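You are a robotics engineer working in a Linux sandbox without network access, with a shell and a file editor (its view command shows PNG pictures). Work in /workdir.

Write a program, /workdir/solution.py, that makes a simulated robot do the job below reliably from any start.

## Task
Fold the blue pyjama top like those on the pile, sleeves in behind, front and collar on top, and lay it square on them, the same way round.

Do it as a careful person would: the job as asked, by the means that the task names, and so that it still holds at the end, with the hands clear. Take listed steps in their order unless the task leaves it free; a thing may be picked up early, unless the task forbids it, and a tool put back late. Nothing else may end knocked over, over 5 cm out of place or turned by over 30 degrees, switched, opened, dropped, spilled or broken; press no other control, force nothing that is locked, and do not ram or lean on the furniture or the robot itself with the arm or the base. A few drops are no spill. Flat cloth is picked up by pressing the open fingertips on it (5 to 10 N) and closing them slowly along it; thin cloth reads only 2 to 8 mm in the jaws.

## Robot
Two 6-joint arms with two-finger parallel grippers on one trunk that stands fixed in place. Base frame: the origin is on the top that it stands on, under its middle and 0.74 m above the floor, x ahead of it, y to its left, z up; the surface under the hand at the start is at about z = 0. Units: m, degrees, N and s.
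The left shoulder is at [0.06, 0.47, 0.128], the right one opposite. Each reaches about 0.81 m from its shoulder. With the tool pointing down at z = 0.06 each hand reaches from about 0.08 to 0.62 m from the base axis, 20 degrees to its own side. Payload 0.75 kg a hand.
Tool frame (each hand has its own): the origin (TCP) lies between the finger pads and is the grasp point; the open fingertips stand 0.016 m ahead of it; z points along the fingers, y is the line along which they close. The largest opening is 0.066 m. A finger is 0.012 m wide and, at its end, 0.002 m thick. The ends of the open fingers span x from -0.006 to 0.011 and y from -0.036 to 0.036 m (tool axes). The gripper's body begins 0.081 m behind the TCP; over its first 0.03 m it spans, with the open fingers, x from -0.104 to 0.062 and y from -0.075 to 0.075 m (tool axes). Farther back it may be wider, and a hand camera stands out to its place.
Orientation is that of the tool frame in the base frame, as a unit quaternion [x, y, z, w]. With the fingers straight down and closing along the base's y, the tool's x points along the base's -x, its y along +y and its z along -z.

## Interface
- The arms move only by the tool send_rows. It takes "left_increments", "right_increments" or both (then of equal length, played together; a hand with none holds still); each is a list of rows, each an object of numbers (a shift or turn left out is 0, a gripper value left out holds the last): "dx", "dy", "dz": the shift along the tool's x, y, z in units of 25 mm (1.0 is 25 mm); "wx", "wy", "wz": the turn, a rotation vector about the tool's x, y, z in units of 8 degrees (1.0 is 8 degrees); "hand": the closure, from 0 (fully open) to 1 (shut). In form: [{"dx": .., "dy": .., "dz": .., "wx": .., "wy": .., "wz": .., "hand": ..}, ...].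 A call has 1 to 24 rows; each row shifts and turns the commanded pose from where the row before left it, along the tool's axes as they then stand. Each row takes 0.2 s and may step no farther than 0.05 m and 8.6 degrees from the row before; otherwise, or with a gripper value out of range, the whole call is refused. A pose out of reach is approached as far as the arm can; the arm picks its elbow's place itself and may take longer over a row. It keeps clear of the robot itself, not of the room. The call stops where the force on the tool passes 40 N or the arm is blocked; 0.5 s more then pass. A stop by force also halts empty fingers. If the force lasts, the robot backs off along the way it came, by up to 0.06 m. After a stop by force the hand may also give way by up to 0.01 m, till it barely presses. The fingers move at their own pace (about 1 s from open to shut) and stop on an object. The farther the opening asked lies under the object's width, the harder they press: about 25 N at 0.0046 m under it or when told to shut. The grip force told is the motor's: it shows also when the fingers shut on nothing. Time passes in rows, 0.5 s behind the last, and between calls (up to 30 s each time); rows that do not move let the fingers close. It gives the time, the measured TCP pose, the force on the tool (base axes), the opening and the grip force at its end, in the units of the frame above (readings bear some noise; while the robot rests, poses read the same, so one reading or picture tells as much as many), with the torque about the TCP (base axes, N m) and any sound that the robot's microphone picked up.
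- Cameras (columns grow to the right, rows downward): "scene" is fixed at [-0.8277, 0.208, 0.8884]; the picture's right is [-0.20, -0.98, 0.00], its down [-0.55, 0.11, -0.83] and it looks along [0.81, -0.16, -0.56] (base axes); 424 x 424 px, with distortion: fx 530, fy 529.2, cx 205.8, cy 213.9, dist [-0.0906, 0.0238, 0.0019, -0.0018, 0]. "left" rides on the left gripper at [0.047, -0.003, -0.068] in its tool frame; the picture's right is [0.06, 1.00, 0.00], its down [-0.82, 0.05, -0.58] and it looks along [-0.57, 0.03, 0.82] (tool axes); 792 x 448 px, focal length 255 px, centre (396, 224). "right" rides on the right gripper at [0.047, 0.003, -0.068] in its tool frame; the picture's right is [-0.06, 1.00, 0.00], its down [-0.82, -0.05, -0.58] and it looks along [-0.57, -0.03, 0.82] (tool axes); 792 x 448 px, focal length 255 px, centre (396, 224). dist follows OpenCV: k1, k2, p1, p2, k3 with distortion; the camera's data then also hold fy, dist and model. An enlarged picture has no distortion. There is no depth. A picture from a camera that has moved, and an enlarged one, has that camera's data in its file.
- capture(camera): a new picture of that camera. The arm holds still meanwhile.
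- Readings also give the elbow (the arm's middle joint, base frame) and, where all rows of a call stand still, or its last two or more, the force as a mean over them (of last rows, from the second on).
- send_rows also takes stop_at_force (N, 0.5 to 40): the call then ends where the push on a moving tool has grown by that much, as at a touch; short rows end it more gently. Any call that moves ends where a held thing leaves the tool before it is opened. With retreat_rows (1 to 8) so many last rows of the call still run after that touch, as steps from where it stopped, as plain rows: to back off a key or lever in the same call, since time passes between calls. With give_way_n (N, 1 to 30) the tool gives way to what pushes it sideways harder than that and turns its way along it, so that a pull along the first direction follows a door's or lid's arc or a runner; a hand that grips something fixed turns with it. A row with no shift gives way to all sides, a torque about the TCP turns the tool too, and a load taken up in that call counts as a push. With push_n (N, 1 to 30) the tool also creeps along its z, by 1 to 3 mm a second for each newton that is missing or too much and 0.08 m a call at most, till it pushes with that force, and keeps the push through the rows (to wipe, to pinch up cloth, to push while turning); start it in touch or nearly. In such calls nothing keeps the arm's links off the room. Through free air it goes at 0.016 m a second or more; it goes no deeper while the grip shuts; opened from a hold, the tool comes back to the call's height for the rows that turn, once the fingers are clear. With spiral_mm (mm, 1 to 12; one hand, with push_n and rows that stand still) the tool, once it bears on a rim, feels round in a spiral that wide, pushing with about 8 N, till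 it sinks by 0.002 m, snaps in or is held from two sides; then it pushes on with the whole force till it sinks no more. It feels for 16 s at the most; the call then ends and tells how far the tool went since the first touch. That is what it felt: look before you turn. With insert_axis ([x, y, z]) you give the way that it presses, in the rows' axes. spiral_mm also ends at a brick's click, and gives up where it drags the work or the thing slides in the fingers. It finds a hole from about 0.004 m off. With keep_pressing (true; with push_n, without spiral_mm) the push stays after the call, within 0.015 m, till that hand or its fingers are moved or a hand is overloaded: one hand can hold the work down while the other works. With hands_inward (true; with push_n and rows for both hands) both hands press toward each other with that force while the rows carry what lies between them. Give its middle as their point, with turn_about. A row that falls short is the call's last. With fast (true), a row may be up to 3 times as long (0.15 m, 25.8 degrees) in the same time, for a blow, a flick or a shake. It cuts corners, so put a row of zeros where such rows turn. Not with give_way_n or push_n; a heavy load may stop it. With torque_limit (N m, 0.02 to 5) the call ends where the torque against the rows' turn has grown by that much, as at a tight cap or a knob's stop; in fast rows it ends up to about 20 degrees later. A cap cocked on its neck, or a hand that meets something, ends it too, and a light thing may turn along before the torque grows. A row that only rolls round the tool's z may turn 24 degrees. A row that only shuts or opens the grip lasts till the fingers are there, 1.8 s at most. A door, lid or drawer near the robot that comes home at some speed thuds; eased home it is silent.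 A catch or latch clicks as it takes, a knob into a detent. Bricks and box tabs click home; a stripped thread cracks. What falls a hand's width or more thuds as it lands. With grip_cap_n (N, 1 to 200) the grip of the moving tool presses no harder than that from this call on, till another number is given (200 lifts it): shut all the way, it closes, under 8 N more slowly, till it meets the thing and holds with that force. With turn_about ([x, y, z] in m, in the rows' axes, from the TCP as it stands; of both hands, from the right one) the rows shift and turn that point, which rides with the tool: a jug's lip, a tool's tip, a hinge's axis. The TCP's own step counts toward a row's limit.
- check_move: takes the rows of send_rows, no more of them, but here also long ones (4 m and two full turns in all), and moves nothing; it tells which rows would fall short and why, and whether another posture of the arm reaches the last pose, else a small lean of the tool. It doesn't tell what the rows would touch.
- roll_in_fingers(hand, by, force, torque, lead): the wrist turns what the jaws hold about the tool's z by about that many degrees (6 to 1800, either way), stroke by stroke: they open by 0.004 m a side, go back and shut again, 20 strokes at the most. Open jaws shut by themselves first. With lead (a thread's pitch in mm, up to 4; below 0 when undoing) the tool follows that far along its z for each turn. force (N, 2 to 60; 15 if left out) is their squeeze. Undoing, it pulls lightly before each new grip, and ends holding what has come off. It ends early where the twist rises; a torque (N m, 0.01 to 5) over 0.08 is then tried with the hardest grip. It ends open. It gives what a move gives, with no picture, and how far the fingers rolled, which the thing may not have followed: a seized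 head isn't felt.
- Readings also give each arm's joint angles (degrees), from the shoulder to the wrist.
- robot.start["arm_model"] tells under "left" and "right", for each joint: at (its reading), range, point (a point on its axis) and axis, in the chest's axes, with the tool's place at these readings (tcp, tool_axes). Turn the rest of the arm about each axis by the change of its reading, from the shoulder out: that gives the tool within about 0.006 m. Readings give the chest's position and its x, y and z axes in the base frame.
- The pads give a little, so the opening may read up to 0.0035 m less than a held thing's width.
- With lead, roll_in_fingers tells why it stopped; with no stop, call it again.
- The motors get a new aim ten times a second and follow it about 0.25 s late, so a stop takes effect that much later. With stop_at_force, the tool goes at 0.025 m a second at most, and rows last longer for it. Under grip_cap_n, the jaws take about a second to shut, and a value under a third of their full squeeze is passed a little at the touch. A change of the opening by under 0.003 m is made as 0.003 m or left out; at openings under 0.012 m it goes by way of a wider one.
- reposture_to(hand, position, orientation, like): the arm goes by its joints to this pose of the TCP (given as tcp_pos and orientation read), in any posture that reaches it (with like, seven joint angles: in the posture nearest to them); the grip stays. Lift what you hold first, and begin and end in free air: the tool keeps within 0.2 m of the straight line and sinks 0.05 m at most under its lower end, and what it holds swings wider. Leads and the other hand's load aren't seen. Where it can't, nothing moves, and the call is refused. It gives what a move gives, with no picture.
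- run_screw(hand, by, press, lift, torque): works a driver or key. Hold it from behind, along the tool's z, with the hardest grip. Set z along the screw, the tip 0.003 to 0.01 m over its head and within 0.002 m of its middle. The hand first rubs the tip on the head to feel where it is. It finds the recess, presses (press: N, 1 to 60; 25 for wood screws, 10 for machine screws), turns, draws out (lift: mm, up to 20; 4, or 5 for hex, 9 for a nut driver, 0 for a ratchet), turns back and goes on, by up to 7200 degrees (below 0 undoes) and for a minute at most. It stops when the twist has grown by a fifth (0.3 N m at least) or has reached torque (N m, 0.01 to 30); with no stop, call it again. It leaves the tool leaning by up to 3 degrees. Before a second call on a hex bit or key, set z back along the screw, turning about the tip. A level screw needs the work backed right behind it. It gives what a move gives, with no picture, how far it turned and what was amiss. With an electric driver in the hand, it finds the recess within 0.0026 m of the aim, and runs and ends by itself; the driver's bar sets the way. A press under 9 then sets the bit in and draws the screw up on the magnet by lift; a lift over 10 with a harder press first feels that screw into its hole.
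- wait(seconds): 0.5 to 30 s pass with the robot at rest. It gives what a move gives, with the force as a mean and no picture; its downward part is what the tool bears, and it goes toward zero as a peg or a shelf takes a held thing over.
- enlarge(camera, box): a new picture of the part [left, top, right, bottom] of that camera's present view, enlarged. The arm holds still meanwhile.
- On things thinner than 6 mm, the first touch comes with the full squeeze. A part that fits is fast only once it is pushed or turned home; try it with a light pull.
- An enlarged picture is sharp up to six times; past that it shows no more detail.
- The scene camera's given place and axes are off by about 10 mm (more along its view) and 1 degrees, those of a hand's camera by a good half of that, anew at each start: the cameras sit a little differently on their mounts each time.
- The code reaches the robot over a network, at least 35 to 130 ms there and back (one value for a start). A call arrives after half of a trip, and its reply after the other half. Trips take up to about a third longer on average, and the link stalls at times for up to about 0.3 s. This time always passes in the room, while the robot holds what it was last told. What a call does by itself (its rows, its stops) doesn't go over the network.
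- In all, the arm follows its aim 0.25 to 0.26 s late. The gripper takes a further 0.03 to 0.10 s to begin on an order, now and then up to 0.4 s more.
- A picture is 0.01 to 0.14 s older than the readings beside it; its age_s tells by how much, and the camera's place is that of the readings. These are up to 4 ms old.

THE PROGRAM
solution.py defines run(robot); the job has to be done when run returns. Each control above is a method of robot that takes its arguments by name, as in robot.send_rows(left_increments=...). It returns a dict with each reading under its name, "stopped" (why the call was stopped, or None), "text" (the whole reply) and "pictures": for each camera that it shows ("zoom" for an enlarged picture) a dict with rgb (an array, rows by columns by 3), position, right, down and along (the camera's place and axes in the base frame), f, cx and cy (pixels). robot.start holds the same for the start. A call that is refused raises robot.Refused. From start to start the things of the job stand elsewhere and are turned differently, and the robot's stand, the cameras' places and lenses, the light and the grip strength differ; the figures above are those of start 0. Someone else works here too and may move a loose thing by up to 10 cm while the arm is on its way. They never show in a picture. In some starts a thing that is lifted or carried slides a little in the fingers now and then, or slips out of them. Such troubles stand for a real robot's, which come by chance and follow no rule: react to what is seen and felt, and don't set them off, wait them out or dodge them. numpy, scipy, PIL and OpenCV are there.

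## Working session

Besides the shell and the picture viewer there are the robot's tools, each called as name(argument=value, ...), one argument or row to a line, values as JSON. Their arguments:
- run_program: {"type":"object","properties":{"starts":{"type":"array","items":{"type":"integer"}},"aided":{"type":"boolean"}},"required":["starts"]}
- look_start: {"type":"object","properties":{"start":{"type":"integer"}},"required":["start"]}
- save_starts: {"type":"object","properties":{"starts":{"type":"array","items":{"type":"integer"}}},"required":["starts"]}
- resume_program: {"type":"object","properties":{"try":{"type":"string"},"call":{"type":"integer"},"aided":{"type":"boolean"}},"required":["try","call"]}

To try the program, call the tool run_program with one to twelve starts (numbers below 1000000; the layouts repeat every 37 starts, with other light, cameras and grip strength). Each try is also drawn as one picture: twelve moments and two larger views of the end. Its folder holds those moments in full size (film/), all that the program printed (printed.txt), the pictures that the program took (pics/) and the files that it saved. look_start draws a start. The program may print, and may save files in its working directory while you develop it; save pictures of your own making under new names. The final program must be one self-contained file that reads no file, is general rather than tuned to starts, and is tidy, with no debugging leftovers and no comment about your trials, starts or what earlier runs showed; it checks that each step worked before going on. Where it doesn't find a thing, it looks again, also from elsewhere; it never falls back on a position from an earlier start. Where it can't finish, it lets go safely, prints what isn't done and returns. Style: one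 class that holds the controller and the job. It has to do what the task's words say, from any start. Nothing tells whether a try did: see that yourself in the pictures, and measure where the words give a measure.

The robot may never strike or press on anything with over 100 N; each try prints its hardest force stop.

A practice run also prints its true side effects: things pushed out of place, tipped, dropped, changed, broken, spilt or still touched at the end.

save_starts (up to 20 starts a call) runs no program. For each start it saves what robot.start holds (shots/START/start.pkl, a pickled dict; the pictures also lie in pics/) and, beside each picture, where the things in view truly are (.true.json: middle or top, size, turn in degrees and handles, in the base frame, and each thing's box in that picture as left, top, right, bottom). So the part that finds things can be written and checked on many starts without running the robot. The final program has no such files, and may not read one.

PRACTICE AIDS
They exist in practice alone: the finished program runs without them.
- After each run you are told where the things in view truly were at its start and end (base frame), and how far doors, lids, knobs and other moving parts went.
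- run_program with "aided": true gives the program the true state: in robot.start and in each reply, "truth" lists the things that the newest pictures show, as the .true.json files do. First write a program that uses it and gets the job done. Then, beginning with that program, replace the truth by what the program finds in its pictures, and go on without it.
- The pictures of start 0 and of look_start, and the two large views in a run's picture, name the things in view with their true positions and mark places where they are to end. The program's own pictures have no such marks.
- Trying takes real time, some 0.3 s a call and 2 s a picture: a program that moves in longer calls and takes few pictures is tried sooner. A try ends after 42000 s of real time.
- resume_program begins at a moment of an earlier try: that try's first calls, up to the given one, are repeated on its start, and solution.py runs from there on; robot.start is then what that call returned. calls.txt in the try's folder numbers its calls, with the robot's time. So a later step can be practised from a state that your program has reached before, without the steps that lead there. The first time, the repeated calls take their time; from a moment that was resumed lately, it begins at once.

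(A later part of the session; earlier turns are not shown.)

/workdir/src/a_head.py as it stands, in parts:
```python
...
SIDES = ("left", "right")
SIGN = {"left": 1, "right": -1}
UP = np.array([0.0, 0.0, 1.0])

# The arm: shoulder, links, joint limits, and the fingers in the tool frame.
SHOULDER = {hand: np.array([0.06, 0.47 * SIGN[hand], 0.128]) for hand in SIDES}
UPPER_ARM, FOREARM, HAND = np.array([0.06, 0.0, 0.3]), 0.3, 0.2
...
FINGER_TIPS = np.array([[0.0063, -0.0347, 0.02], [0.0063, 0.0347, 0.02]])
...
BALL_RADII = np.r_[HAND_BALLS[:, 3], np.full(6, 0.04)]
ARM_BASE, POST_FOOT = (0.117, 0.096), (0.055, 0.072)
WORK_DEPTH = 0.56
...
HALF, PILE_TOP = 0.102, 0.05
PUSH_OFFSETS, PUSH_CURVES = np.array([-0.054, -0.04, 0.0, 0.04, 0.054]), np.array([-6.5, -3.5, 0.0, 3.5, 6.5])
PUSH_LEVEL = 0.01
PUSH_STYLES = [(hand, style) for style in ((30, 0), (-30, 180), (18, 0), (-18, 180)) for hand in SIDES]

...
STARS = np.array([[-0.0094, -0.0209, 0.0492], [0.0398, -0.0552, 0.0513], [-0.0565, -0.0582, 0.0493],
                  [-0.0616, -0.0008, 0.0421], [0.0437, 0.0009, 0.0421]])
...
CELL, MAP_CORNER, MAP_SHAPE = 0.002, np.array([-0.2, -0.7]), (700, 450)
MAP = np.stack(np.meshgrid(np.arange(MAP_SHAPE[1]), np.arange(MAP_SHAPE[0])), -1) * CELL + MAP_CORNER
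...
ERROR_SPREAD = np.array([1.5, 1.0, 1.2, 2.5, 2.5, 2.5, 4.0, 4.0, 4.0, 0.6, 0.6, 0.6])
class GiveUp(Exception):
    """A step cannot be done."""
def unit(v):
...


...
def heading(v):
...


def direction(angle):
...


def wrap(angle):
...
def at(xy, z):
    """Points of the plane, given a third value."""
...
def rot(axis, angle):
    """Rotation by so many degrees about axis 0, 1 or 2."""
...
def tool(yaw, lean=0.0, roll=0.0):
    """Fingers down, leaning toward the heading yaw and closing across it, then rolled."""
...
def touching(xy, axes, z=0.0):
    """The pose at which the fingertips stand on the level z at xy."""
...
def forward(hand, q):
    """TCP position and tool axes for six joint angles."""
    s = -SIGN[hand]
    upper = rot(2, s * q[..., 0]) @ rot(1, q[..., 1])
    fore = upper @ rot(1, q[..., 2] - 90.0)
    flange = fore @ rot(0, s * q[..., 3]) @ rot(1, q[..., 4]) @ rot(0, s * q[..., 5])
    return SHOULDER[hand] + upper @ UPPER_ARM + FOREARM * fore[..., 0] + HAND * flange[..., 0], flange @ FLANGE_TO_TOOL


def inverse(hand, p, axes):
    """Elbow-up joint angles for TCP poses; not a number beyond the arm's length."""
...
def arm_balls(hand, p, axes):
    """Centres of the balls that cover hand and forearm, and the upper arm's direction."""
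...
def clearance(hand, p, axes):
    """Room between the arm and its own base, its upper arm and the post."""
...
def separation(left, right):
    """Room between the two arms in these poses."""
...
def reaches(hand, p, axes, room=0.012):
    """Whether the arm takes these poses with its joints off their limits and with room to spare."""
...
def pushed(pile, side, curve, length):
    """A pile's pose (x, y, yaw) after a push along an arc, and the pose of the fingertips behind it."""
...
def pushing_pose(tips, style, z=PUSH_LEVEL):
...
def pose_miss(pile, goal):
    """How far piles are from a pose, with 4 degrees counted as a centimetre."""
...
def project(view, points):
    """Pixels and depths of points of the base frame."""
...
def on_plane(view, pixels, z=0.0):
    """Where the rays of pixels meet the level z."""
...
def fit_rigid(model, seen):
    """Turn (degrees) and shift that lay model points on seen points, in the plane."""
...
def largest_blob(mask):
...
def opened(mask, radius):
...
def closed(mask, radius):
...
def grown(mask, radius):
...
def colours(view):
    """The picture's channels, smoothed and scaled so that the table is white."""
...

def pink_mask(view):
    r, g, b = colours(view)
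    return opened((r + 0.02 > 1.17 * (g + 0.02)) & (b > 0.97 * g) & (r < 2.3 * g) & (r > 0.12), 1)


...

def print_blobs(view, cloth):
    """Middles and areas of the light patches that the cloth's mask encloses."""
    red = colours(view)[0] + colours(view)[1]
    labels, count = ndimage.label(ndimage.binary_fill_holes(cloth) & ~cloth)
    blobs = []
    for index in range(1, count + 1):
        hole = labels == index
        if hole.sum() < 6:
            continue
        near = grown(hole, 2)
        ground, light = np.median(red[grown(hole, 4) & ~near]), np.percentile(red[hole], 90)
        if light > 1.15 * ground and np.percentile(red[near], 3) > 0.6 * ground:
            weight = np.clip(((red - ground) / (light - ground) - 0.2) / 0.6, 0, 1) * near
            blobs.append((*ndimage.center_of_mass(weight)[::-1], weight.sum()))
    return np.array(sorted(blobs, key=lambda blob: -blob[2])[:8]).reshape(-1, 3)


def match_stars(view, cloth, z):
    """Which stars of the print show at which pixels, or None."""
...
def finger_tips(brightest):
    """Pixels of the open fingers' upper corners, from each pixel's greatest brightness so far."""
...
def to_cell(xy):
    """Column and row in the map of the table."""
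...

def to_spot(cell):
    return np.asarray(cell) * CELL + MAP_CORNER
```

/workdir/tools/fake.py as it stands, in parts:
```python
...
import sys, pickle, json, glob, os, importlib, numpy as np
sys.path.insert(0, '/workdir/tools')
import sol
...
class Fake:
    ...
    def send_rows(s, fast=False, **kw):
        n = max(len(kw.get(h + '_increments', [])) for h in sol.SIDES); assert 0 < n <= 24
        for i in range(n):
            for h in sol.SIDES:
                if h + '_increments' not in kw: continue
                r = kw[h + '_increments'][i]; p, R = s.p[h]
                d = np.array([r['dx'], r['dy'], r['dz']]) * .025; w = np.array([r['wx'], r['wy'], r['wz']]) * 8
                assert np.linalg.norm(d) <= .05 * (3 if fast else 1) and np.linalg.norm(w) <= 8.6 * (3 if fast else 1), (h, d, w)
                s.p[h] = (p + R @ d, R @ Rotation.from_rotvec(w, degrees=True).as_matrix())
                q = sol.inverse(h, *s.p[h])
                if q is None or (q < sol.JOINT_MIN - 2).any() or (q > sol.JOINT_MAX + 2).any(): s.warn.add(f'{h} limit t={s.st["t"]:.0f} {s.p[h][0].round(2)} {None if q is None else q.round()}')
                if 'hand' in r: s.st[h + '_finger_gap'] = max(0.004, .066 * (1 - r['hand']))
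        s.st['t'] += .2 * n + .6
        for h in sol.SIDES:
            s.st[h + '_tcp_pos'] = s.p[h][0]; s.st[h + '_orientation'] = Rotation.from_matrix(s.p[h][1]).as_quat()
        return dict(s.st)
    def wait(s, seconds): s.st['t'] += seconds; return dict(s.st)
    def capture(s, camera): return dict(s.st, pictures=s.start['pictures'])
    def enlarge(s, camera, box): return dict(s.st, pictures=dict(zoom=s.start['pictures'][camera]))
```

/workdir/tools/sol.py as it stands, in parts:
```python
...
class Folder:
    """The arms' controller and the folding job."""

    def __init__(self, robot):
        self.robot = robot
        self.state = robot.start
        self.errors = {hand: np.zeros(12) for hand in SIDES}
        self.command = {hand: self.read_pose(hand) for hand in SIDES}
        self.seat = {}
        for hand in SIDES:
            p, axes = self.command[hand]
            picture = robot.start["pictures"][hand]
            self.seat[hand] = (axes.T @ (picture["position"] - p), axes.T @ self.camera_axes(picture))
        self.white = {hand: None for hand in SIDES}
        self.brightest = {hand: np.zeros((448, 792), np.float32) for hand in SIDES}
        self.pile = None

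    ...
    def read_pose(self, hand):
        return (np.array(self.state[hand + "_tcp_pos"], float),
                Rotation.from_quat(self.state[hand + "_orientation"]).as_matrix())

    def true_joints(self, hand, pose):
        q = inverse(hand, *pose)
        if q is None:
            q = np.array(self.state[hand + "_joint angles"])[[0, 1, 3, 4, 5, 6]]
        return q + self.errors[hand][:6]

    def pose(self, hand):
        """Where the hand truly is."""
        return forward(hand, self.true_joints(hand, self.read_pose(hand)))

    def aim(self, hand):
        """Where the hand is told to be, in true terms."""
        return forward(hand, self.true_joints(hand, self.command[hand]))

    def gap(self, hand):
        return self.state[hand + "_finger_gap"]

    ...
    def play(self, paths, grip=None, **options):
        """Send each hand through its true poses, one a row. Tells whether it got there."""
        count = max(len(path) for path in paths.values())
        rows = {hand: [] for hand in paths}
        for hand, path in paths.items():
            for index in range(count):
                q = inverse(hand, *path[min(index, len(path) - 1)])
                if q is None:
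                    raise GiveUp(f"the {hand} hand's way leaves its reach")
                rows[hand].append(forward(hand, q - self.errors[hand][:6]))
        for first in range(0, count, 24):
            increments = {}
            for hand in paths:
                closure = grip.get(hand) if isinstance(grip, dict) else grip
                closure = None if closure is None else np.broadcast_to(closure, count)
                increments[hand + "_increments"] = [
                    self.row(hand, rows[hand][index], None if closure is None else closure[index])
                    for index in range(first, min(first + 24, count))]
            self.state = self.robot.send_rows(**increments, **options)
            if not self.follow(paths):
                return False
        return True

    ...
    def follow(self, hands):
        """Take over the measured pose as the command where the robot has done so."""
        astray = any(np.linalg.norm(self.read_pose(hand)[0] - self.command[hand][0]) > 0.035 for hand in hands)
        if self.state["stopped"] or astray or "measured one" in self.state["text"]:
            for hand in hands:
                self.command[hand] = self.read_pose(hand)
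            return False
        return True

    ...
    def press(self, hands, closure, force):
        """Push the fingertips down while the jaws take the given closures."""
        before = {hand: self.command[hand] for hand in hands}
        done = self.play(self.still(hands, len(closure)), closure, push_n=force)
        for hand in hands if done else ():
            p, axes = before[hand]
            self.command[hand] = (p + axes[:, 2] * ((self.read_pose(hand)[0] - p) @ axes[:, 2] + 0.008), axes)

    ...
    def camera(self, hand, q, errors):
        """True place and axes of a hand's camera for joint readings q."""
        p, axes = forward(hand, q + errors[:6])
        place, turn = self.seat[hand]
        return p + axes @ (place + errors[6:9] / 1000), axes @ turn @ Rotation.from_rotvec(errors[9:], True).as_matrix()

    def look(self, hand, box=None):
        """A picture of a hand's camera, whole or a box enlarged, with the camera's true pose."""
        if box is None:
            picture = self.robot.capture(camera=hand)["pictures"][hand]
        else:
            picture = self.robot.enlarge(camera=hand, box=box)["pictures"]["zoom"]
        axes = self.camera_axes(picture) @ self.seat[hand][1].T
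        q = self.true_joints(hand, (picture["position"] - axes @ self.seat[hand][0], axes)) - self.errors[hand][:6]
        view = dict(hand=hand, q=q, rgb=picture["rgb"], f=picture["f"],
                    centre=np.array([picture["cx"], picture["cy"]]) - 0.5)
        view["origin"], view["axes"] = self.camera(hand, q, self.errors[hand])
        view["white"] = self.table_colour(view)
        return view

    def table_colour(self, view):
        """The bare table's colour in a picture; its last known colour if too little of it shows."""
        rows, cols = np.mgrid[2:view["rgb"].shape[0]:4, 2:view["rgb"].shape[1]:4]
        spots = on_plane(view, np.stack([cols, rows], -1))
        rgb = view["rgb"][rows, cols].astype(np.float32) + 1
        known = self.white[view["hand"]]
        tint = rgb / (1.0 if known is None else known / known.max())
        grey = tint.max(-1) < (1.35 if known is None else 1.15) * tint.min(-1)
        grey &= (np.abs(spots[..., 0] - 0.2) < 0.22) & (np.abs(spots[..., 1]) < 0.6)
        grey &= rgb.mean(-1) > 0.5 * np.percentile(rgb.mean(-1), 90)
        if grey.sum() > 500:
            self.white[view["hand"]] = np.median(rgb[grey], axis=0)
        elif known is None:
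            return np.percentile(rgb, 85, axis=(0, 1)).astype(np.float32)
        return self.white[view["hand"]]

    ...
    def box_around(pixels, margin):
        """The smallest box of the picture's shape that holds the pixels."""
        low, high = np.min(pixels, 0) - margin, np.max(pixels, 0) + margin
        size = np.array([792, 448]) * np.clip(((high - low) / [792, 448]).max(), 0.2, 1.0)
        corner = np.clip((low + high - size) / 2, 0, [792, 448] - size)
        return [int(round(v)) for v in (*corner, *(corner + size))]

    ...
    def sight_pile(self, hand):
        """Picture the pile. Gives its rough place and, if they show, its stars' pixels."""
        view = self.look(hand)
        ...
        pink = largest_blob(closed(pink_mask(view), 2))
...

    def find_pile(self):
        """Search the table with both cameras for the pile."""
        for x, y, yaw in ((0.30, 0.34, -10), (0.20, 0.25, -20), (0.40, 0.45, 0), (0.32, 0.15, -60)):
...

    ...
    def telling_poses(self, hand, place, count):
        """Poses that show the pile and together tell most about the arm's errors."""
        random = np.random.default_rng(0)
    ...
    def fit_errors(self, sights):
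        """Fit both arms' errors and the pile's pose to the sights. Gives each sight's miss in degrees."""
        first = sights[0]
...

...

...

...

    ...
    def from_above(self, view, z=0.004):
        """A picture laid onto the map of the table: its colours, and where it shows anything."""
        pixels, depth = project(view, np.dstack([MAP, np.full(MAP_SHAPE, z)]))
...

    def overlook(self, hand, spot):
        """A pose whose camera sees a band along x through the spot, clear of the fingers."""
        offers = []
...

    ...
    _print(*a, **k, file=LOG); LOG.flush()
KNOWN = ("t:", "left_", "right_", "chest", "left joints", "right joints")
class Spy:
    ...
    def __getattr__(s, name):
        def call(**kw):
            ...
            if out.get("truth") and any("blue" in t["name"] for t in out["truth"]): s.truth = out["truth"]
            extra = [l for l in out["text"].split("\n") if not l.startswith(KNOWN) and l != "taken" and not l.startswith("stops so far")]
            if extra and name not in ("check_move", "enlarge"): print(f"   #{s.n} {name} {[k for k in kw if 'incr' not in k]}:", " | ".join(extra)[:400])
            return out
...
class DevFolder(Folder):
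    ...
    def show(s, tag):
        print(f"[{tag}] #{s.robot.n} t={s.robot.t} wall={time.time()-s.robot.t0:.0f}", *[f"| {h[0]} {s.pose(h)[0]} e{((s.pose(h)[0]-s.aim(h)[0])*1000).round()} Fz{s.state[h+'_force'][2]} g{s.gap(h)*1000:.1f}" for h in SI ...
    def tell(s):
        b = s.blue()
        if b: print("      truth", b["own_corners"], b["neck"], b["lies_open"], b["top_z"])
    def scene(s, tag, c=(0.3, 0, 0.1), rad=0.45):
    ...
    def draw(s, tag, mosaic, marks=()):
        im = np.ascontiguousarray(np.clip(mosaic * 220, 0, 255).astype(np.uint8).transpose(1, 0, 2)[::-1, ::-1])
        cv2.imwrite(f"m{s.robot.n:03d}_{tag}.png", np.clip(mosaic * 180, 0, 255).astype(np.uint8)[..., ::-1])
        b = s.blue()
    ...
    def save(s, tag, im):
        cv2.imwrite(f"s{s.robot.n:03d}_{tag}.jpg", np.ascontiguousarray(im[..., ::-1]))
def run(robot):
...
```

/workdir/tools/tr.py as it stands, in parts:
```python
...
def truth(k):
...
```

```bash
cd /workdir && cat > src/b_ctrl.py <<'E'


class Folder:
    """The arms' controller and the folding job."""

    def __init__(self, robot):
        self.robot = robot
        self.state = robot.start
        self.errors = {hand: np.zeros(12) for hand in SIDES}
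        self.command = {hand: self.read_pose(hand) for hand in SIDES}
        self.seat = {}
        for hand in SIDES:
            p, axes = self.command[hand]
            picture = robot.start["pictures"][hand]
            self.seat[hand] = (axes.T @ (picture["position"] - p), axes.T @ self.camera_axes(picture))
        self.white = {hand: None for hand in SIDES}
        self.brightest = {hand: np.zeros((448, 792), np.float32) for hand in SIDES}
        self.pile = None  # x, y and yaw of the pile as last seen
        self.pile_home = None  # where the pile belongs, while it stands elsewhere
        self.side = 1  # the sign of y on the pile's side of the table
        self.edge = WORK_DEPTH  # x of the table's far edge
        self.cloth = np.zeros(MAP_SHAPE, bool)  # the cells that the blue top covered at the last look
        self.push_table = None

    # ------------------------------------------------------------------- poses

    def read_pose(self, hand):
        return (np.array(self.state[hand + "_tcp_pos"], float),
                Rotation.from_quat(self.state[hand + "_orientation"]).as_matrix())

    def true_joints(self, hand, pose):
        q = inverse(hand, *pose)
        if np.isnan(q).any():
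            q = np.array(self.state[hand + "_joint angles"])[[0, 1, 3, 4, 5, 6]]
        return q + self.errors[hand][:6]

    def pose(self, hand):
        """Where the hand truly is."""
        return forward(hand, self.true_joints(hand, self.read_pose(hand)))

    def aim(self, hand):
        """Where the hand is told to be, in true terms."""
        return forward(hand, self.true_joints(hand, self.command[hand]))

    def gap(self, hand):
        return self.state[hand + "_finger_gap"]

    @staticmethod
    def cheapest(hand, p, axes, cost):
        """Of many poses, the one of least cost that the arm reaches."""
        p, axes = np.broadcast_to(p, axes.shape[:-1]).reshape(-1, 3), axes.reshape(-1, 3, 3)
        cost = np.where(reaches(hand, p, axes), np.ravel(cost), np.inf)
        if not np.isfinite(cost).any():
            raise GiveUp(f"the {hand} hand cannot reach {p[0].round(2)}")
        return p[cost.argmin()], axes[cost.argmin()]

    def nearest(self, hand, p, axes):
        """The pose, leant over as little as the arm demands."""
        tilt, swing = np.meshgrid(np.arange(0, 112, 2.0), np.arange(-180, 180, 30.0))
        toward = rot(2, heading(p - SHOULDER[hand]) + swing)
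        turned = toward @ rot(1, -tilt) @ np.swapaxes(toward, -1, -2) @ axes
        return self.cheapest(hand, p, turned, tilt * (1 + 0.3 * np.abs(np.sin(np.radians(swing)))))

    def facing(self, hand, p, lean=0.0):
        """A pose in the arm's own plane that leans outward by about lean."""
        return self.nearest(hand, np.asarray(p, float), tool(heading(p - SHOULDER[hand]), lean))

    def home(self, hand):
        return self.facing(hand, [0.30, 0.36 * SIGN[hand], 0.32])

    def aside(self, hand):
        return self.facing(hand, [0.33, 0.52 * SIGN[hand], 0.36], 20)

    def lifted(self, hands, height):
        return {hand: self.nearest(hand, self.aim(hand)[0] + height * UP, self.aim(hand)[1]) for hand in hands}

    def pinch_pose(self, hand, xy, along, lean, play):
        """A pose on xy that leans along a heading and closes across it, give or take play degrees."""
        yaw, tilt, roll = np.meshgrid(np.arange(-play, play + 1, 10.0), np.arange(-40, 41, 5.0), [0, 180])
        p, axes = touching(xy, tool(along + yaw, tilt, roll))
        cost = np.abs(tilt - lean) + 0.5 * np.abs(yaw) + 0.15 * np.abs(inverse(hand, p, axes)[..., 5])
        return self.cheapest(hand, p, axes, np.where(reaches(hand, p + 0.07 * UP, axes), cost, np.inf))

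    def pair(self, place, along):
        """Poses place(hand, axes) for both hands, leaning along a heading as little as they can."""
        lean = np.arange(-115, 116, 2.5)
        poses, cost = {}, {}
        for hand in SIDES:
            p, axes = place(hand, tool(along, lean))
            fit = reaches(hand, p, axes) & ((arm_balls(hand, p, axes)[0][..., 2] - BALL_RADII).min(-1) > p[:, 2] - 0.03)
            poses[hand], cost[hand] = (p[fit], axes[fit]), lean[fit] ** 2
        room = separation([part[:, None] for part in poses["left"]], poses["right"])
        total = np.where(room > 0.02, cost["left"][:, None] + cost["right"], np.inf)
        if not np.isfinite(total).any():
            raise GiveUp("the hands cannot reach there together")
        chosen = np.unravel_index(total.argmin(), total.shape)
        return {hand: (poses[hand][0][index], poses[hand][1][index]) for hand, index in zip(SIDES, chosen)}

    # ------------------------------------------------------------------ motion

    def play(self, paths, grip=None, **options):
        """Send each hand through its true poses, one a row. Tells whether it got there."""
        rows = {hand: [forward(hand, inverse(hand, *pose) - self.errors[hand][:6]) for pose in path]
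                for hand, path in paths.items()}
        if any(np.isnan(p).any() for hand in rows for p, _ in rows[hand]):
            raise GiveUp("a hand's way leaves its reach")
        count = len(next(iter(rows.values())))
        closure = [None] * count if grip is None else np.broadcast_to(grip, count)
        for first in range(0, count, 24):
            increments = {hand + "_increments": [self.row(hand, pose, shut) for pose, shut in
                                                 zip(rows[hand][first:first + 24], closure[first:])] for hand in rows}
            self.state = self.robot.send_rows(**increments, **options)
            if not self.follow(paths):
                return False
        return True

    def row(self, hand, pose, closure):
        p, axes = self.command[hand]
        shift = axes.T @ (pose[0] - p) / 0.025
        turn = Rotation.from_matrix(axes.T @ pose[1]).as_rotvec(degrees=True) / 8
        self.command[hand] = pose
        row = dict(zip(("dx", "dy", "dz", "wx", "wy", "wz"), map(float, (*shift, *turn))))
        return row if closure is None else dict(row, hand=float(closure))

    def follow(self, hands):
        """Take over the measured pose as the command where the robot has done so."""
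        astray = any(np.linalg.norm(self.read_pose(hand)[0] - self.command[hand][0]) > 0.045 for hand in hands)
        if self.state["stopped"] or astray or "measured one" in self.state["text"]:
            for hand in hands:
                self.command[hand] = self.read_pose(hand)
            return False
        return True

    @staticmethod
    def swinging(hand, start, end):
        """A curve (from 0..1 to poses) on which the joints turn evenly."""
        qa, qb = inverse(hand, *start), inverse(hand, *end)
        return lambda t: forward(hand, qa + t[:, None] * (qb - qa))

    def straight(self, hand, start, end):
        """A curve on which the TCP keeps to a line."""
        spin = Rotation.from_matrix(start[1].T @ end[1]).as_rotvec()

        def curve(t):
            axes = start[1] @ Rotation.from_rotvec(t[:, None] * spin).as_matrix()
            if np.linalg.norm(spin) > np.radians(75):
                axes = self.swinging(hand, start, end)(t)[1]
            return start[0] + t[:, None] * (end[0] - start[0]), axes
        return curve

    def route(self, goals, shape, step, turn):
        """Rows through successive goals ({hand: pose}), none longer than step and turn."""
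        now = {hand: self.aim(hand) for hand in SIDES if any(hand in goal for goal in goals)}
        paths = {hand: [] for hand in now}
        fine = np.linspace(0, 1, 25)
        for goal in goals:
            curves = {hand: shape(hand, now[hand], goal.get(hand, now[hand])) for hand in now}
            effort = np.full(len(fine) - 1, 1e-9)
            for p, axes in (curve(fine) for curve in curves.values()):
                angle = np.degrees(Rotation.from_matrix(np.swapaxes(axes[:-1], 1, 2) @ axes[1:]).magnitude())
                effort = np.max([effort, np.linalg.norm(np.diff(p, axis=0), axis=1) / step, angle / turn], axis=0)
            total = np.r_[0, np.cumsum(effort)]
            times = np.interp(np.linspace(0, total[-1], int(np.ceil(total[-1])) + 1)[1:], total, fine)
            for hand in now:
                paths[hand] += zip(*curves[hand](times))
                now[hand] = paths[hand][-1]
        return paths

    def move(self, *goals, step=0.04, grip=None):
        return self.play(self.route(goals, self.straight, step, 7.5), grip)

    def is_free(self, paths):
        """Whether ways keep off the robot, off each other and above the things on the table."""
        poses = {hand: [np.array(part) for part in zip(self.aim(hand), *paths.get(hand, []))] for hand in SIDES}
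        rooms = [separation(poses["left"], poses["right"]) - 0.03]
        for hand in paths:
            centres = arm_balls(hand, *poses[hand])[0]
            rooms += [clearance(hand, *poses[hand]) - 0.012, (centres[..., 2] - BALL_RADII).min(-1) - 0.125,
                      WORK_DEPTH - (centres[..., 0] + BALL_RADII).max(-1)]
        return all(room.min() > min(0, room[0], room[-1]) - 0.008 for room in rooms) and rooms[0][-1] > -0.02

    def travel(self, goal, grip=None):
        """Go quickly through free air: at once, one hand after the other, or by way of home."""
        for _ in range(3):
            singles = [{hand: pose} for hand, pose in goal.items()]
            homes = {hand: self.home(hand) for hand in SIDES}
            for stages, shape in itertools.product(([goal], singles, singles[::-1], [homes, goal]),
                                                   (self.swinging, self.straight)):
                paths = self.route(stages, shape, 0.08, 17.0)
                if self.is_free(paths):
                    break
            else:
                paths = self.route([homes, goal], self.swinging, 0.08, 17.0)
            if self.play({hand: path + path[-1:] for hand, path in paths.items()}, grip, fast=True):
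                return
        raise GiveUp("the arms are blocked")

    def hold_still(self, hands, closure, **options):
        return self.play({hand: [self.aim(hand)] * len(closure) for hand in hands}, closure, **options)

    def press(self, hands, closure, force):
        """Push the fingertips down while the jaws take the given closures."""
        before = {hand: self.command[hand] for hand in hands}
        if self.hold_still(hands, closure, push_n=force):
            for hand, (p, axes) in before.items():
                self.command[hand] = (p + axes[:, 2] * ((self.read_pose(hand)[0] - p) @ axes[:, 2] + 0.008), axes)

    def holding(self):
        return all(self.gap(hand) > 0.0012 for hand in SIDES)

    def pinch(self, poses, opening, force=6.0):
        """Come down on the poses from above, press, and gather the cloth. Tells whether both hands hold some."""
        start = 1 - opening / 0.066
        self.travel({hand: self.nearest(hand, p + 0.1 * UP, axes) for hand, (p, axes) in poses.items()}, start)
        self.move(*[{hand: (p + z * UP, axes) for hand, (p, axes) in poses.items()} for z in (0.02, 0.002)], step=0.03)
        self.press(SIDES, np.r_[np.full(4, start), np.linspace(start, 1, 2 + int(opening / 0.025))[1:]], force)
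        if any(self.gap(hand) > 0.012 for hand in SIDES):
            self.hold_still(SIDES, [1.0, 1.0])
        return self.holding()

    def release(self, opening, rise=0.09):
        self.hold_still(SIDES, np.full(2, 1 - opening / 0.066))
        self.move(self.lifted(SIDES, rise))

    # ----------------------------------------------------------------- cameras

    @staticmethod
    def camera_axes(picture):
        return Rotation.from_matrix(np.c_[picture["right"], picture["down"], picture["along"]]).as_matrix()

    def camera(self, hand, q, errors):
        """True place and axes of a hand's camera for joint readings q."""
        p, axes = forward(hand, q + errors[:6])
        place, turn = self.seat[hand]
        return p + axes @ (place + errors[6:9] / 1000), axes @ turn @ Rotation.from_rotvec(errors[9:], True).as_matrix()

    def look(self, hand, box=None):
        """A picture of a hand's camera, whole or a box enlarged, with the camera's true pose."""
        if box is None:
            picture = self.robot.capture(camera=hand)["pictures"][hand]
        else:
            picture = self.robot.enlarge(camera=hand, box=box)["pictures"]["zoom"]
        axes = self.camera_axes(picture) @ self.seat[hand][1].T
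        q = self.true_joints(hand, (picture["position"] - axes @ self.seat[hand][0], axes)) - self.errors[hand][:6]
        view = dict(hand=hand, q=q, rgb=picture["rgb"], f=picture["f"],
                    centre=np.array([picture["cx"], picture["cy"]]) - 0.5)
        view["origin"], view["axes"] = self.camera(hand, q, self.errors[hand])
        view["white"] = self.table_colour(view)
        return view

    def settle_at(self, poses):
        self.travel(poses, 0.0)
        self.state = self.robot.wait(seconds=0.5)

    def table_colour(self, view):
        """The bare table's colour in a picture; its last known colour if too little of it shows."""
        rows, cols = np.mgrid[2:view["rgb"].shape[0]:4, 2:view["rgb"].shape[1]:4]
        spots = on_plane(view, np.stack([cols, rows], -1))
        rgb = view["rgb"][rows, cols].astype(np.float32) + 1
        known = self.white[view["hand"]]
        tint = rgb / (1.0 if known is None else known / known.max())
        grey = tint.max(-1) < (1.35 if known is None else 1.15) * tint.min(-1)
        grey &= (np.abs(spots[..., 0] - 0.18) < 0.18) & (np.abs(spots[..., 1]) < 0.6)
        grey &= rgb.mean(-1) > 0.5 * np.percentile(rgb.mean(-1), 90)
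        if grey.sum() > 500:
            self.white[view["hand"]] = np.median(rgb[grey], axis=0)
        elif known is None:
            return np.percentile(rgb, 85, axis=(0, 1)).astype(np.float32)
        return self.white[view["hand"]]

    @staticmethod
    def box_around(pixels, margin):
        """The smallest box of the picture's shape that holds the pixels."""
        low, high = np.min(pixels, 0) - margin, np.max(pixels, 0) + margin
        size = np.array([792, 448]) * np.clip(((high - low) / [792, 448]).max(), 0.2, 1.0)
        corner = np.clip((low + high - size) / 2, 0, [792, 448] - size)
        return [int(round(v)) for v in (*corner, *(corner + size))]

    def poses_that_show(self, hand, place, radius):
        """Joint angles, drawn at random, at which the camera sees a disc on the table clear of the fingers."""
        random = np.random.default_rng(0)
        p = random.uniform([0.12, -0.1, 0.16], [0.44, 0.62, 0.42], (30000, 3)) * [1, SIGN[hand], 1]
        axes = tool(heading(p - SHOULDER[hand]) + random.uniform(-60, 60, len(p)), random.uniform(-35, 45, len(p)),
                    random.uniform(-120, 120, len(p)))
        rim = place + at(radius * direction(np.arange(0, 360, 90)), 0.0)
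        seen = (rim - (p + axes @ self.seat[hand][0])[:, None]) @ axes @ self.seat[hand][1]
        u, v = np.moveaxis(seen[..., :2] / np.maximum(seen[..., 2:], 1e-3), -1, 0)
        shows = ((np.abs(u) < 1.2) & (v > -0.82) & ((v < -0.25) | (np.abs(u) < 0.4 + 0.3 * v)) & (v < 0.6)).all(-1)
        p, axes = p[shows], axes[shows]
        q = inverse(hand, p, axes)
        easy = (q[:, 4] > 20) & (np.abs(q[:, 3]) < 60) & (np.abs(q[:, 5]) < 130) & ((p - HAND * axes[..., 2])[:, 0] > 0.15)
        return q[easy & reaches(hand, p, axes, 0.04)]

    # ------------------------------------------------------------- calibration

    def sight_pile(self, hand):
        """Picture the pile. Gives its rough place and, if they show, its stars' pixels."""
        view = self.look(hand)
        self.brightest[hand] = np.maximum(self.brightest[hand], sum(colours(view)) / 3)
        pink = largest_blob(closed(pink_mask(colours(view)), 2))
        if pink.sum() < 250:
            return None, None
        pixels = np.argwhere(pink)[:, ::-1]
        place = on_plane(view, pixels, 0.045).mean(0)
        view = self.look(hand, self.box_around(pixels, 8))
        match = match_stars(view, largest_blob(pink_mask(colours(view))), 0.048)
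        if match is None:
            return place, None
        return place, dict(view, rgb=None, stars=match[0], pixels=match[1])

    def find_pile(self):
        """Search the table with both cameras for the pile."""
        for x, y, yaw in ((0.30, 0.34, -10), (0.20, 0.25, -20), (0.40, 0.45, 0), (0.32, 0.15, -60)):
            self.travel({hand: (np.array([x, y * SIGN[hand], 0.33]), tool(yaw * SIGN[hand], -2)) for hand in SIDES}, 0)
            places = [self.sight_pile(hand)[0] for hand in SIDES]
            places = [place for place in places if place is not None]
            if places:
                return max(places, key=lambda place: abs(place[1]))
        raise GiveUp("no pile is in sight")

    @staticmethod
    def star_points(pile):
        return STARS @ rot(2, pile[2]).T + [pile[0], pile[1], 0.0]

    def star_rays(self, hand, q, errors, points):
        origin, axes = self.camera(hand, q, errors)
        v = (points - origin) @ axes
        return v[:, :2] / v[:, 2:]

    def telling_poses(self, hand, place, count):
        """Poses that show the pile and together tell most about the arm's errors."""
        points = self.star_points([place[0], place[1], 0.0])
        offers = []
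        for q in self.poses_that_show(hand, place, 0.1)[:120]:
            base = self.star_rays(hand, q, np.zeros(12), points)
            slope = [self.star_rays(hand, q, 0.01 * e * ERROR_SPREAD, points) - base for e in np.eye(12)]
            slope += [self.star_rays(hand, q, np.zeros(12), points + 0.001 * e) - base for e in np.eye(3)[:2]]
            slope = np.array(slope).reshape(14, -1) / 0.01 / 0.003
            offers.append((q, slope @ slope.T))
        chosen, knowledge = [], np.eye(14)
        while offers and len(chosen) < count:
            q, gain = offers.pop(int(np.argmax([np.linalg.slogdet(knowledge + gain)[1] for _, gain in offers])))
            chosen.append(q)
            knowledge = knowledge + gain
        ordered = [inverse(hand, *self.aim(hand))]
        while chosen:
            ordered.append(chosen.pop(int(np.argmin([np.abs(q - ordered[-1]).max() for q in chosen]))))
        return [forward(hand, q) for q in ordered[1:]]

    def fit_errors(self, sights):
        """Fit both arms' errors and the pile's pose to the sights. Gives each sight's miss in degrees."""
        first = sights[0]
        tips = {hand: finger_tips(self.brightest[hand]) for hand in SIDES}
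        yaw, shift = fit_rigid(STARS[first["stars"], :2], on_plane(first, first["pixels"], 0.048)[:, :2])

        def misses(x):
            points = self.star_points(x[24:])
            return [self.star_rays(s["hand"], s["q"], x[12 * SIDES.index(s["hand"]):][:12], points[s["stars"]])
                    - (s["pixels"] - s["centre"]) / s["f"] for s in sights]

        def residuals(x):
            parts = [miss.ravel() / 0.003 for miss in misses(x)] + [x[:24] / np.tile(ERROR_SPREAD, 2)]
            for hand, errors in zip(SIDES, x[:24].reshape(2, 12)):
                if tips[hand] is not None:
                    place, turn = self.seat[hand]
                    v = (FINGER_TIPS - place - errors[6:9] / 1000) @ turn
                    v = v @ Rotation.from_rotvec(errors[9:], True).as_matrix()
                    seen = (tips[hand] - [395.5, 223.5]) / 255.3
                    parts.append((v[:, :2] / v[:, 2:] - seen).ravel() / 0.006)
            return np.concatenate(parts)

        x = np.r_[np.zeros(24), shift, yaw]
        for loss in ("linear", "soft_l1"):
            x = least_squares(residuals, x, loss=loss, f_scale=2.0, x_scale="jac", max_nfev=30).x
        self.errors = dict(zip(SIDES, x[:24].reshape(2, 12)))
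        self.pile = x[24:]
        return np.array([np.degrees(np.abs(miss).mean()) for miss in misses(x)])

    def gather_sights(self):
        """Look at the print on the pile from many poses of each arm."""
        place, sights = self.find_pile(), []
        for hand in sorted(SIDES, key=lambda hand: -SIGN[hand] * place[1]):
            self.travel({OTHER[hand]: self.aside(OTHER[hand]), hand: self.home(hand)})
            for pose in self.telling_poses(hand, place, 8):
                self.settle_at({hand: pose})
                sights += filter(None, self.sight_pile(hand)[1:])
            if sights:
                self.fit_errors(sights)
                place = at(self.pile, 0.045)
        return sights

    def calibrate(self):
        """Learn where hands, cameras and the pile truly are."""
        for _ in range(3):
            self.errors = {hand: np.zeros(12) for hand in SIDES}
            sights = self.gather_sights()
            if len(sights) >= 8:
                misses = self.fit_errors(sights)
                good = [sight for sight, miss in zip(sights, misses) if miss < 0.3]
                if len(good) >= len(sights) - 2 and all(sum(s["hand"] == hand for s in good) >= 4 for hand in SIDES):
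                    return self.fit_errors(good)
        raise GiveUp("the cameras cannot be calibrated on the pile")

    # ------------------------------------------------------ the table from above

    def from_above(self, view, z):
        """A picture laid onto the map of the table: its colours, and where it shows anything."""
        pixels, depth = project(view, at(MAP, z))
        pixels = pixels.astype(np.float32)
        rgb = cv2.remap(view["rgb"].astype(np.float32) / view["white"], pixels, None, cv2.INTER_LINEAR)
        free = (~grown(self.brightest[view["hand"]] < 0.55, 4)).astype(np.uint8)
        shown = cv2.remap(free, pixels, None, cv2.INTER_NEAREST) > 0
        return rgb, shown & (depth > 0.05) & (pixels > 1).all(-1) & (pixels < [790, 446]).all(-1)

    def overlook(self, hand, spot):
        """A pose whose camera sees a band along x through the spot, clear of the fingers."""
        tilt, height, back = np.meshgrid(np.arange(-4, 56, 4), np.arange(0.32, 0.53, 0.03), [0.0, 0.04, 0.08, 0.12])
        axes = tool(-90 * SIGN[hand], tilt)
        ray = axes @ rot(1, -8) @ UP
        p = at(spot + back[..., None] * unit([0.28, 0.25 * SIGN[hand]] - spot), 0.0)
        p = p + ray * (height / ray[..., 2])[..., None] - axes @ self.seat[hand][0]
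        return self.cheapest(hand, p, axes, np.abs(tilt) - 120 * height + 500 * back)

    def survey(self, centre):
        """The table from above around a spot, each cell from its steepest view. Notes where the blue top lies."""
        steepest, mosaic = np.zeros(MAP_SHAPE), np.zeros(MAP_SHAPE + (3,), np.float32)
        bare = np.zeros(MAP_SHAPE, bool)
        for inner in SIDES:
            offsets = {hand: SIGN[hand] * (0.08 if hand == inner else 0.31) for hand in SIDES}
            self.settle_at({hand: self.overlook(hand, centre + np.array([0.0, offsets[hand]])) for hand in SIDES})
            for hand in SIDES:
                view = self.look(hand)
                rgb, shown = self.from_above(view, 0.004)
                steep = shown * view["origin"][2] / np.linalg.norm(MAP - view["origin"][:2], axis=2).clip(0.05)
                steep[grown(opened((rgb.max(2) < 0.3) & ~blue_mask(rgb), 4), 3)] *= 0.01
                mosaic[steep > steepest] = rgb[steep > steepest]
                steepest = np.maximum(steepest, steep)
                bare |= (steep > 1.2) & (rgb.min(2) > 0.4) & ~grown(solid(blue_mask(rgb) | ~shown), 2)
        self.cloth = largest_blob(opened(solid(blue_mask(mosaic)) & ~bare, 2))
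        return mosaic
E
python3 - <<'E'
s=open('/workdir/src/a_head.py').read()
s=s.replace('''SIGN = {"left": 1, "right": -1}
''','''SIGN = {"left": 1, "right": -1}
OTHER = {"left": "right", "right": "left"}
''')
a=s.index('def pink_mask(view):'); b=s.index('def print_blobs')
s=s[:a]+'''def solid(mask):
    """A mask of cloth on the map with its specks dropped and its print filled in."""
    return ndimage.binary_fill_holes(closed(opened(mask, 1), 9))


def pink_mask(channels):
    r, g, b = channels
    return opened((r + 0.02 > 1.17 * (g + 0.02)) & (b > 0.97 * g) & (r < 2.3 * g) & (r > 0.12), 1)


def blue_mask(rgb):
    """The blue cloth in a picture whose colours are scaled so that the table is white."""
    r, g, b = np.moveaxis(cv2.GaussianBlur(rgb, (0, 0), 0.7), -1, 0)
    return (b - r > 0.055 + 0.14 * b) & (g - r > 0.33 * (b - r)) & (b > g)


def green_mask(rgb):
    r, g, b = np.moveaxis(cv2.GaussianBlur(rgb, (0, 0), 0.7), -1, 0)
    return opened((g > 1.15 * r + 0.01) & (g > 1.08 * b + 0.01), 1)


'''+s[b:]
s=s.replace('''def to_spot(cell):
    return np.asarray(cell) * CELL + MAP_CORNER
''','''def on_map(image, xy):
    """The values of a map at spots of the table."""
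    column, row = np.moveaxis(np.rint(to_cell(xy)).astype(int), -1, 0)
    return image[row.clip(0, MAP_SHAPE[0] - 1), column.clip(0, MAP_SHAPE[1] - 1)]


def far_edge(mosaic):
    """The x at which the table ends, or as far as the hands may go."""
    logs = np.log(cv2.GaussianBlur(mosaic, (0, 0), 1.0) + 0.02)
    logs[ndimage.minimum_filter(mosaic.min(2), 5) < 0.25] = np.nan
    features = np.dstack([logs[..., 0] - logs[..., 2], 0.4 * logs[..., 1]])[np.abs(MAP[:, 0, 1]) < 0.4]
    step = np.linalg.norm(features[:, 6:] - features[:, :-6], axis=2)
    share = ndimage.maximum_filter1d(step > 0.045, 9, axis=1).sum(0) / np.isfinite(step).sum(0).clip(150)
    edges = MAP[0, 3:-3, 0][(share > 0.7) & (MAP[0, 3:-3, 0] > 0.3)]
    return min(edges[0] + 0.008, WORK_DEPTH) if len(edges) else WORK_DEPTH


def fit_square(inside, shown, expected):
    """The pose (x, y, yaw) of a square of the pile's size that best covers a mask of the map."""
    evidence = np.where(shown, np.where(inside, 1, -1), 0).astype(np.float32)
    near = np.linalg.norm(MAP - expected[:2], axis=2) < 0.16
    offsets = np.stack(np.meshgrid(*[np.arange(-80, 81)] * 2), -1) * CELL
    offers = []
    for yaw in expected[2] + np.arange(-44, 45, 2):
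        beyond = np.abs(offsets @ rot(2, yaw)[:2, :2]).max(-1) - HALF
        score = near * cv2.filter2D(evidence, -1, np.clip(0.5 - beyond / 0.03, 0, 1).astype(np.float32))
        offers.append((score.max() * (CELL / HALF / 2) ** 2, *MAP[np.unravel_index(score.argmax(), MAP_SHAPE)], yaw))
    return np.array(max(offers)[1:]) if max(offers)[0] > 0.55 else None
''')
s=s.replace("((30, 0), (-30, 180), (18, 0), (-18, 180))","((30, 0), (30, 180), (18, 0), (18, 180))")
open('/workdir/src/a_head.py','w').write(s)
E
cat > src/c1_push.py <<'E'

    # -------------------------------------------------------- sliding the pile

    def locate_pile(self, hand):
        """See where the pile now stands by its outline, from more than one side if need be."""
        for attempt, viewer in enumerate((hand, hand, OTHER[hand])):
            place = at(self.pile, PILE_TOP)
            q = self.poses_that_show(viewer, place, 0.13 if attempt == 0 else 0.16)
            if not len(q):
                continue
            p, axes = forward(viewer, q)
            slant = np.linalg.norm((p + axes @ self.seat[viewer][0] - place)[:, :2], axis=1) / p[:, 2]
            effort = np.abs(q - inverse(viewer, *self.aim(viewer))).max(1)
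            best = np.argmin(slant + effort / 400)
            self.settle_at({viewer: (p[best], axes[best]), OTHER[viewer]: self.aside(OTHER[viewer])})
            rgb, shown = self.from_above(self.look(viewer), 0.045 if self.cloth.any() else 0.07)
            inside = pink_mask(np.moveaxis(rgb, -1, 0)) | green_mask(rgb) | (blue_mask(rgb) & ~self.cloth.any())
            found = fit_square(solid(inside & shown), shown & ~grown(self.cloth, 5), self.pile)
            if found is not None:
                self.pile = found
                return
        raise GiveUp("the pile is not in sight")

    def push_styles(self, tips):
        """For fingertip poses (x, y, heading), a bit for each of the PUSH_STYLES in which a hand can stand there."""
        corner, size, shape = np.array([-0.12, -0.7, 0.0]), np.array([0.02, 0.02, 15.0]), (33, 71, 24)
        if self.push_table is None:
            grid = np.moveaxis(np.indices(shape), 0, -1) * size + corner
            self.push_table = np.zeros(shape, np.uint8)
            for bit, (hand, style) in enumerate(PUSH_STYLES):
                fit = [reaches(hand, *pushing_pose(grid, style, z), 0.018) for z in (PUSH_LEVEL, 0.11)]
                self.push_table[fit[0] & fit[1]] |= 1 << bit
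            self.push_table[[0, -1]] = self.push_table[:, [0, -1]] = 0
        x, y, turn = np.moveaxis(np.rint((tips - corner) / size).astype(int), -1, 0)
        return self.push_table[x.clip(0, shape[0] - 1), y.clip(0, shape[1] - 1), turn % shape[2]]

    def pile_room(self):
        """A function that tells how much room piles have from everything else and from the table's edge."""
        taken = self.cloth | (np.linalg.norm(MAP, axis=2) < POST_FOOT[0]) | (np.abs(MAP[..., 0] - 0.24) > 0.31)
        for hand in SIDES:
            taken |= np.linalg.norm(MAP - SHOULDER[hand][:2], axis=2) < ARM_BASE[0] - 0.01
        distance = CELL * (ndimage.distance_transform_edt(~taken) - ndimage.distance_transform_edt(taken))
        rim = np.array([(a, b) for a in np.linspace(-1, 1, 5) for b in np.linspace(-1, 1, 5) if 1 in (abs(a), abs(b))])

        def room(piles):
            points = piles[..., None, :2] + HALF * rim @ rot(2, -piles[..., 2])[..., :2, :2]
            return np.minimum(on_map(distance, points).min(-1), self.edge - 0.07 - piles[..., 0])
        return room

    def plan_push(self, goal):
        """The first of the fewest pushes that take the pile to the goal: its side, curve, length and styles."""
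        room = self.pile_room()
        margin = min(0.022, room(self.pile) - 0.003, room(goal) - 0.003)
        off_cloth = ~grown(self.cloth, 22)
        side, curve, length = np.meshgrid(np.arange(4), PUSH_CURVES, np.arange(0, 0.25, 0.015), indexing="ij")
        piles, firsts, seen, best = self.pile[None], None, set(), (pose_miss(self.pile, goal) - 0.01, None)
        for depth in range(7):
            ends, tips = pushed(piles[:, None, None, None], side, curve, length)
            tips[..., 0, :2] -= 0.035 * direction(tips[..., 0, 2])
            styles = self.push_styles(tips) * on_map(off_cloth, tips) * (room(ends) > margin)
            styles = np.bitwise_and.accumulate(styles, axis=-1) * (length > 0)
            found = np.nonzero(styles)
            ends = ends[found]
            if not len(ends):
                break
            if firsts is None:
                firsts = np.c_[side[found[1:]], curve[found[1:]], length[found[1:]], styles[found]]
            else:
                firsts = firsts[found[0]]
            miss = pose_miss(ends, goal) + 0.004 * depth
            if miss.min() < best[0]:
                best = (miss.min(), firsts[miss.argmin()])
            if best[0] < 0.016 + 0.004 * depth:
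                break
            order = np.argsort(miss)
            cells = np.rint(at(ends[order], wrap(ends[order, 2] - goal[2])) / [0.02, 0.02, 8]) @ [1e6, 1e3, 1]
            fresh = [index for index in np.sort(np.unique(cells, return_index=True)[1]) if cells[index] not in seen]
            seen.update(cells[fresh[:600]])
            piles, firsts = ends[order[fresh[:600]]], firsts[order[fresh[:600]]]
        return best[1]

    def push(self, side, curve, length, styles):
        """Slide the pile along an arc with the tips of the open fingers. Gives the hand that did it."""
        ends, tips = pushed(self.pile, side, curve, np.linspace(0, length, 2 + int(length / 0.02)))
        before, after = (at(tip - back * direction(tip[2]), tip[2]) for tip, back in ((tips[0], 0.035), (tips[-1], 0.02)))
        way = np.vstack([before, before, tips, after, after])
        levels = np.r_[0.11, np.full(len(way) - 2, PUSH_LEVEL), 0.11]
        offers = []
        for bit, (hand, style) in enumerate(PUSH_STYLES):
            if int(styles) >> bit & 1:
                p, axes = pushing_pose(way, style, levels)
                reach = np.linalg.norm(p - SHOULDER[hand], axis=1).max()
                offers.append((10 * (~reaches(hand, p, axes, 0.008)).sum() + reach + 0.08 * (bit // 2), hand, p, axes))
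        _, hand, p, axes = min(offers, key=lambda offer: offer[0])
        poses = [{hand: self.nearest(hand, *pose)} for pose in zip(p, axes)]
        self.travel({**poses[0], OTHER[hand]: self.aside(OTHER[hand])}, 0.0)
        self.move(poses[1], step=0.03)
        self.move(*poses[2:-1], step=0.02)
        self.move(poses[-1])
        self.pile = ends[-1]
        return hand

    def slide_pile(self, goal, near_enough):
        """Push the pile to a pose, looking at it after every push. Tells whether it got there."""
        for _ in range(12):
            plan = self.plan_push(goal) if pose_miss(self.pile, goal) > near_enough else None
            if plan is None:
                break
            self.locate_pile(self.push(*plan))
        return pose_miss(self.pile, goal) < 1.6 * near_enough
E
cat > build.sh <<'E'
#!/bin/bash
# build.sh EXPERIMENT : development build
cd /workdir; cat src/a_head.py src/b_ctrl.py src/c[0-9]_*.py src/dev.py src/$1.py > solution.py; cp solution.py tools/sol.py; python3 -m py_compile solution.py && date
E
cat > src/dev.py <<'E'


import time, pickle, traceback
np.set_printoptions(precision=3, suppress=True, linewidth=220)
_print = print
LOG = None
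def print(*a, **k):
    global LOG
    if __name__ == "sol":
        return _print(*a, **k)
    LOG = LOG or open("log.txt", "w")
    _print(*a, **k, file=LOG); LOG.flush()
KNOWN = ("t:", "left_", "right_", "chest", "left joints", "right joints")
class Spy:
    def __init__(s, robot):
        s.r = robot; s.start = robot.start; s.Refused = robot.Refused; s.n = 0; s.T = {}; s.t0 = time.time(); s.t = 0; s.note(robot.start)
    def note(s, out):
        for t in out.get("truth") or []: s.T[t["name"].replace("folded ", "").split()[0]] = t
    def __getattr__(s, name):
        def call(**kw):
            out = getattr(s.r, name)(**kw); s.n += 1
            s.t = out.get("t", s.t); s.note(out)
            extra = [l for l in out["text"].split("\n") if not l.startswith(KNOWN) and l != "taken" and not l.startswith("stops so far")]
            if extra and name not in ("check_move", "enlarge"): print(f"   #{s.n} {name} {[k for k in kw if 'incr' not in k]}:", " | ".join(extra)[:400])
            return out
        return call
class DevFolder(Folder):
    tag = "top"
    def __init__(s, robot):
        super().__init__(Spy(robot))
    def blue(s): return s.robot.T.get("blue")
    def true_pile(s, name="pink"):
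        t = s.robot.T.get(name); return np.r_[t["centre"][:2], t["yaw"]] if t else np.zeros(3)
    def show(s, tag):
        print(f"[{tag}] #{s.robot.n} t={s.robot.t} wall={time.time()-s.robot.t0:.0f}", *[f"| {h[0]} {s.pose(h)[0]} e{((s.pose(h)[0]-s.aim(h)[0])*1000).round()} F{s.state[h+'_force']} g{s.gap(h)*1000:.1f}" for h in SIDES])
    def tell(s):
        b = s.blue()
        if b: print("      truth", b["own_corners"], b["neck"], b["top_z"], b["corners"])
    def scene(s, tag, c=(0.3, 0, 0.1), rad=0.45):
        p = s.robot.start["pictures"]["scene"]
        v = np.array(c) - p["position"]; z = v @ p["along"]
        u, w = p["cx"] + p["f"] * (v @ p["right"]) / z, p["cy"] + p["f"] * (v @ p["down"]) / z; r = min(p["f"] * rad / z, 212)
        u, w = np.clip([u, w], r, 424 - r)
        im = s.robot.enlarge(camera="scene", box=[int(b) for b in (u - r, w - r, u + r, w + r)])["pictures"]["zoom"]["rgb"]
        s.save(tag, im); s.show(tag); s.tell()
    def number(s):
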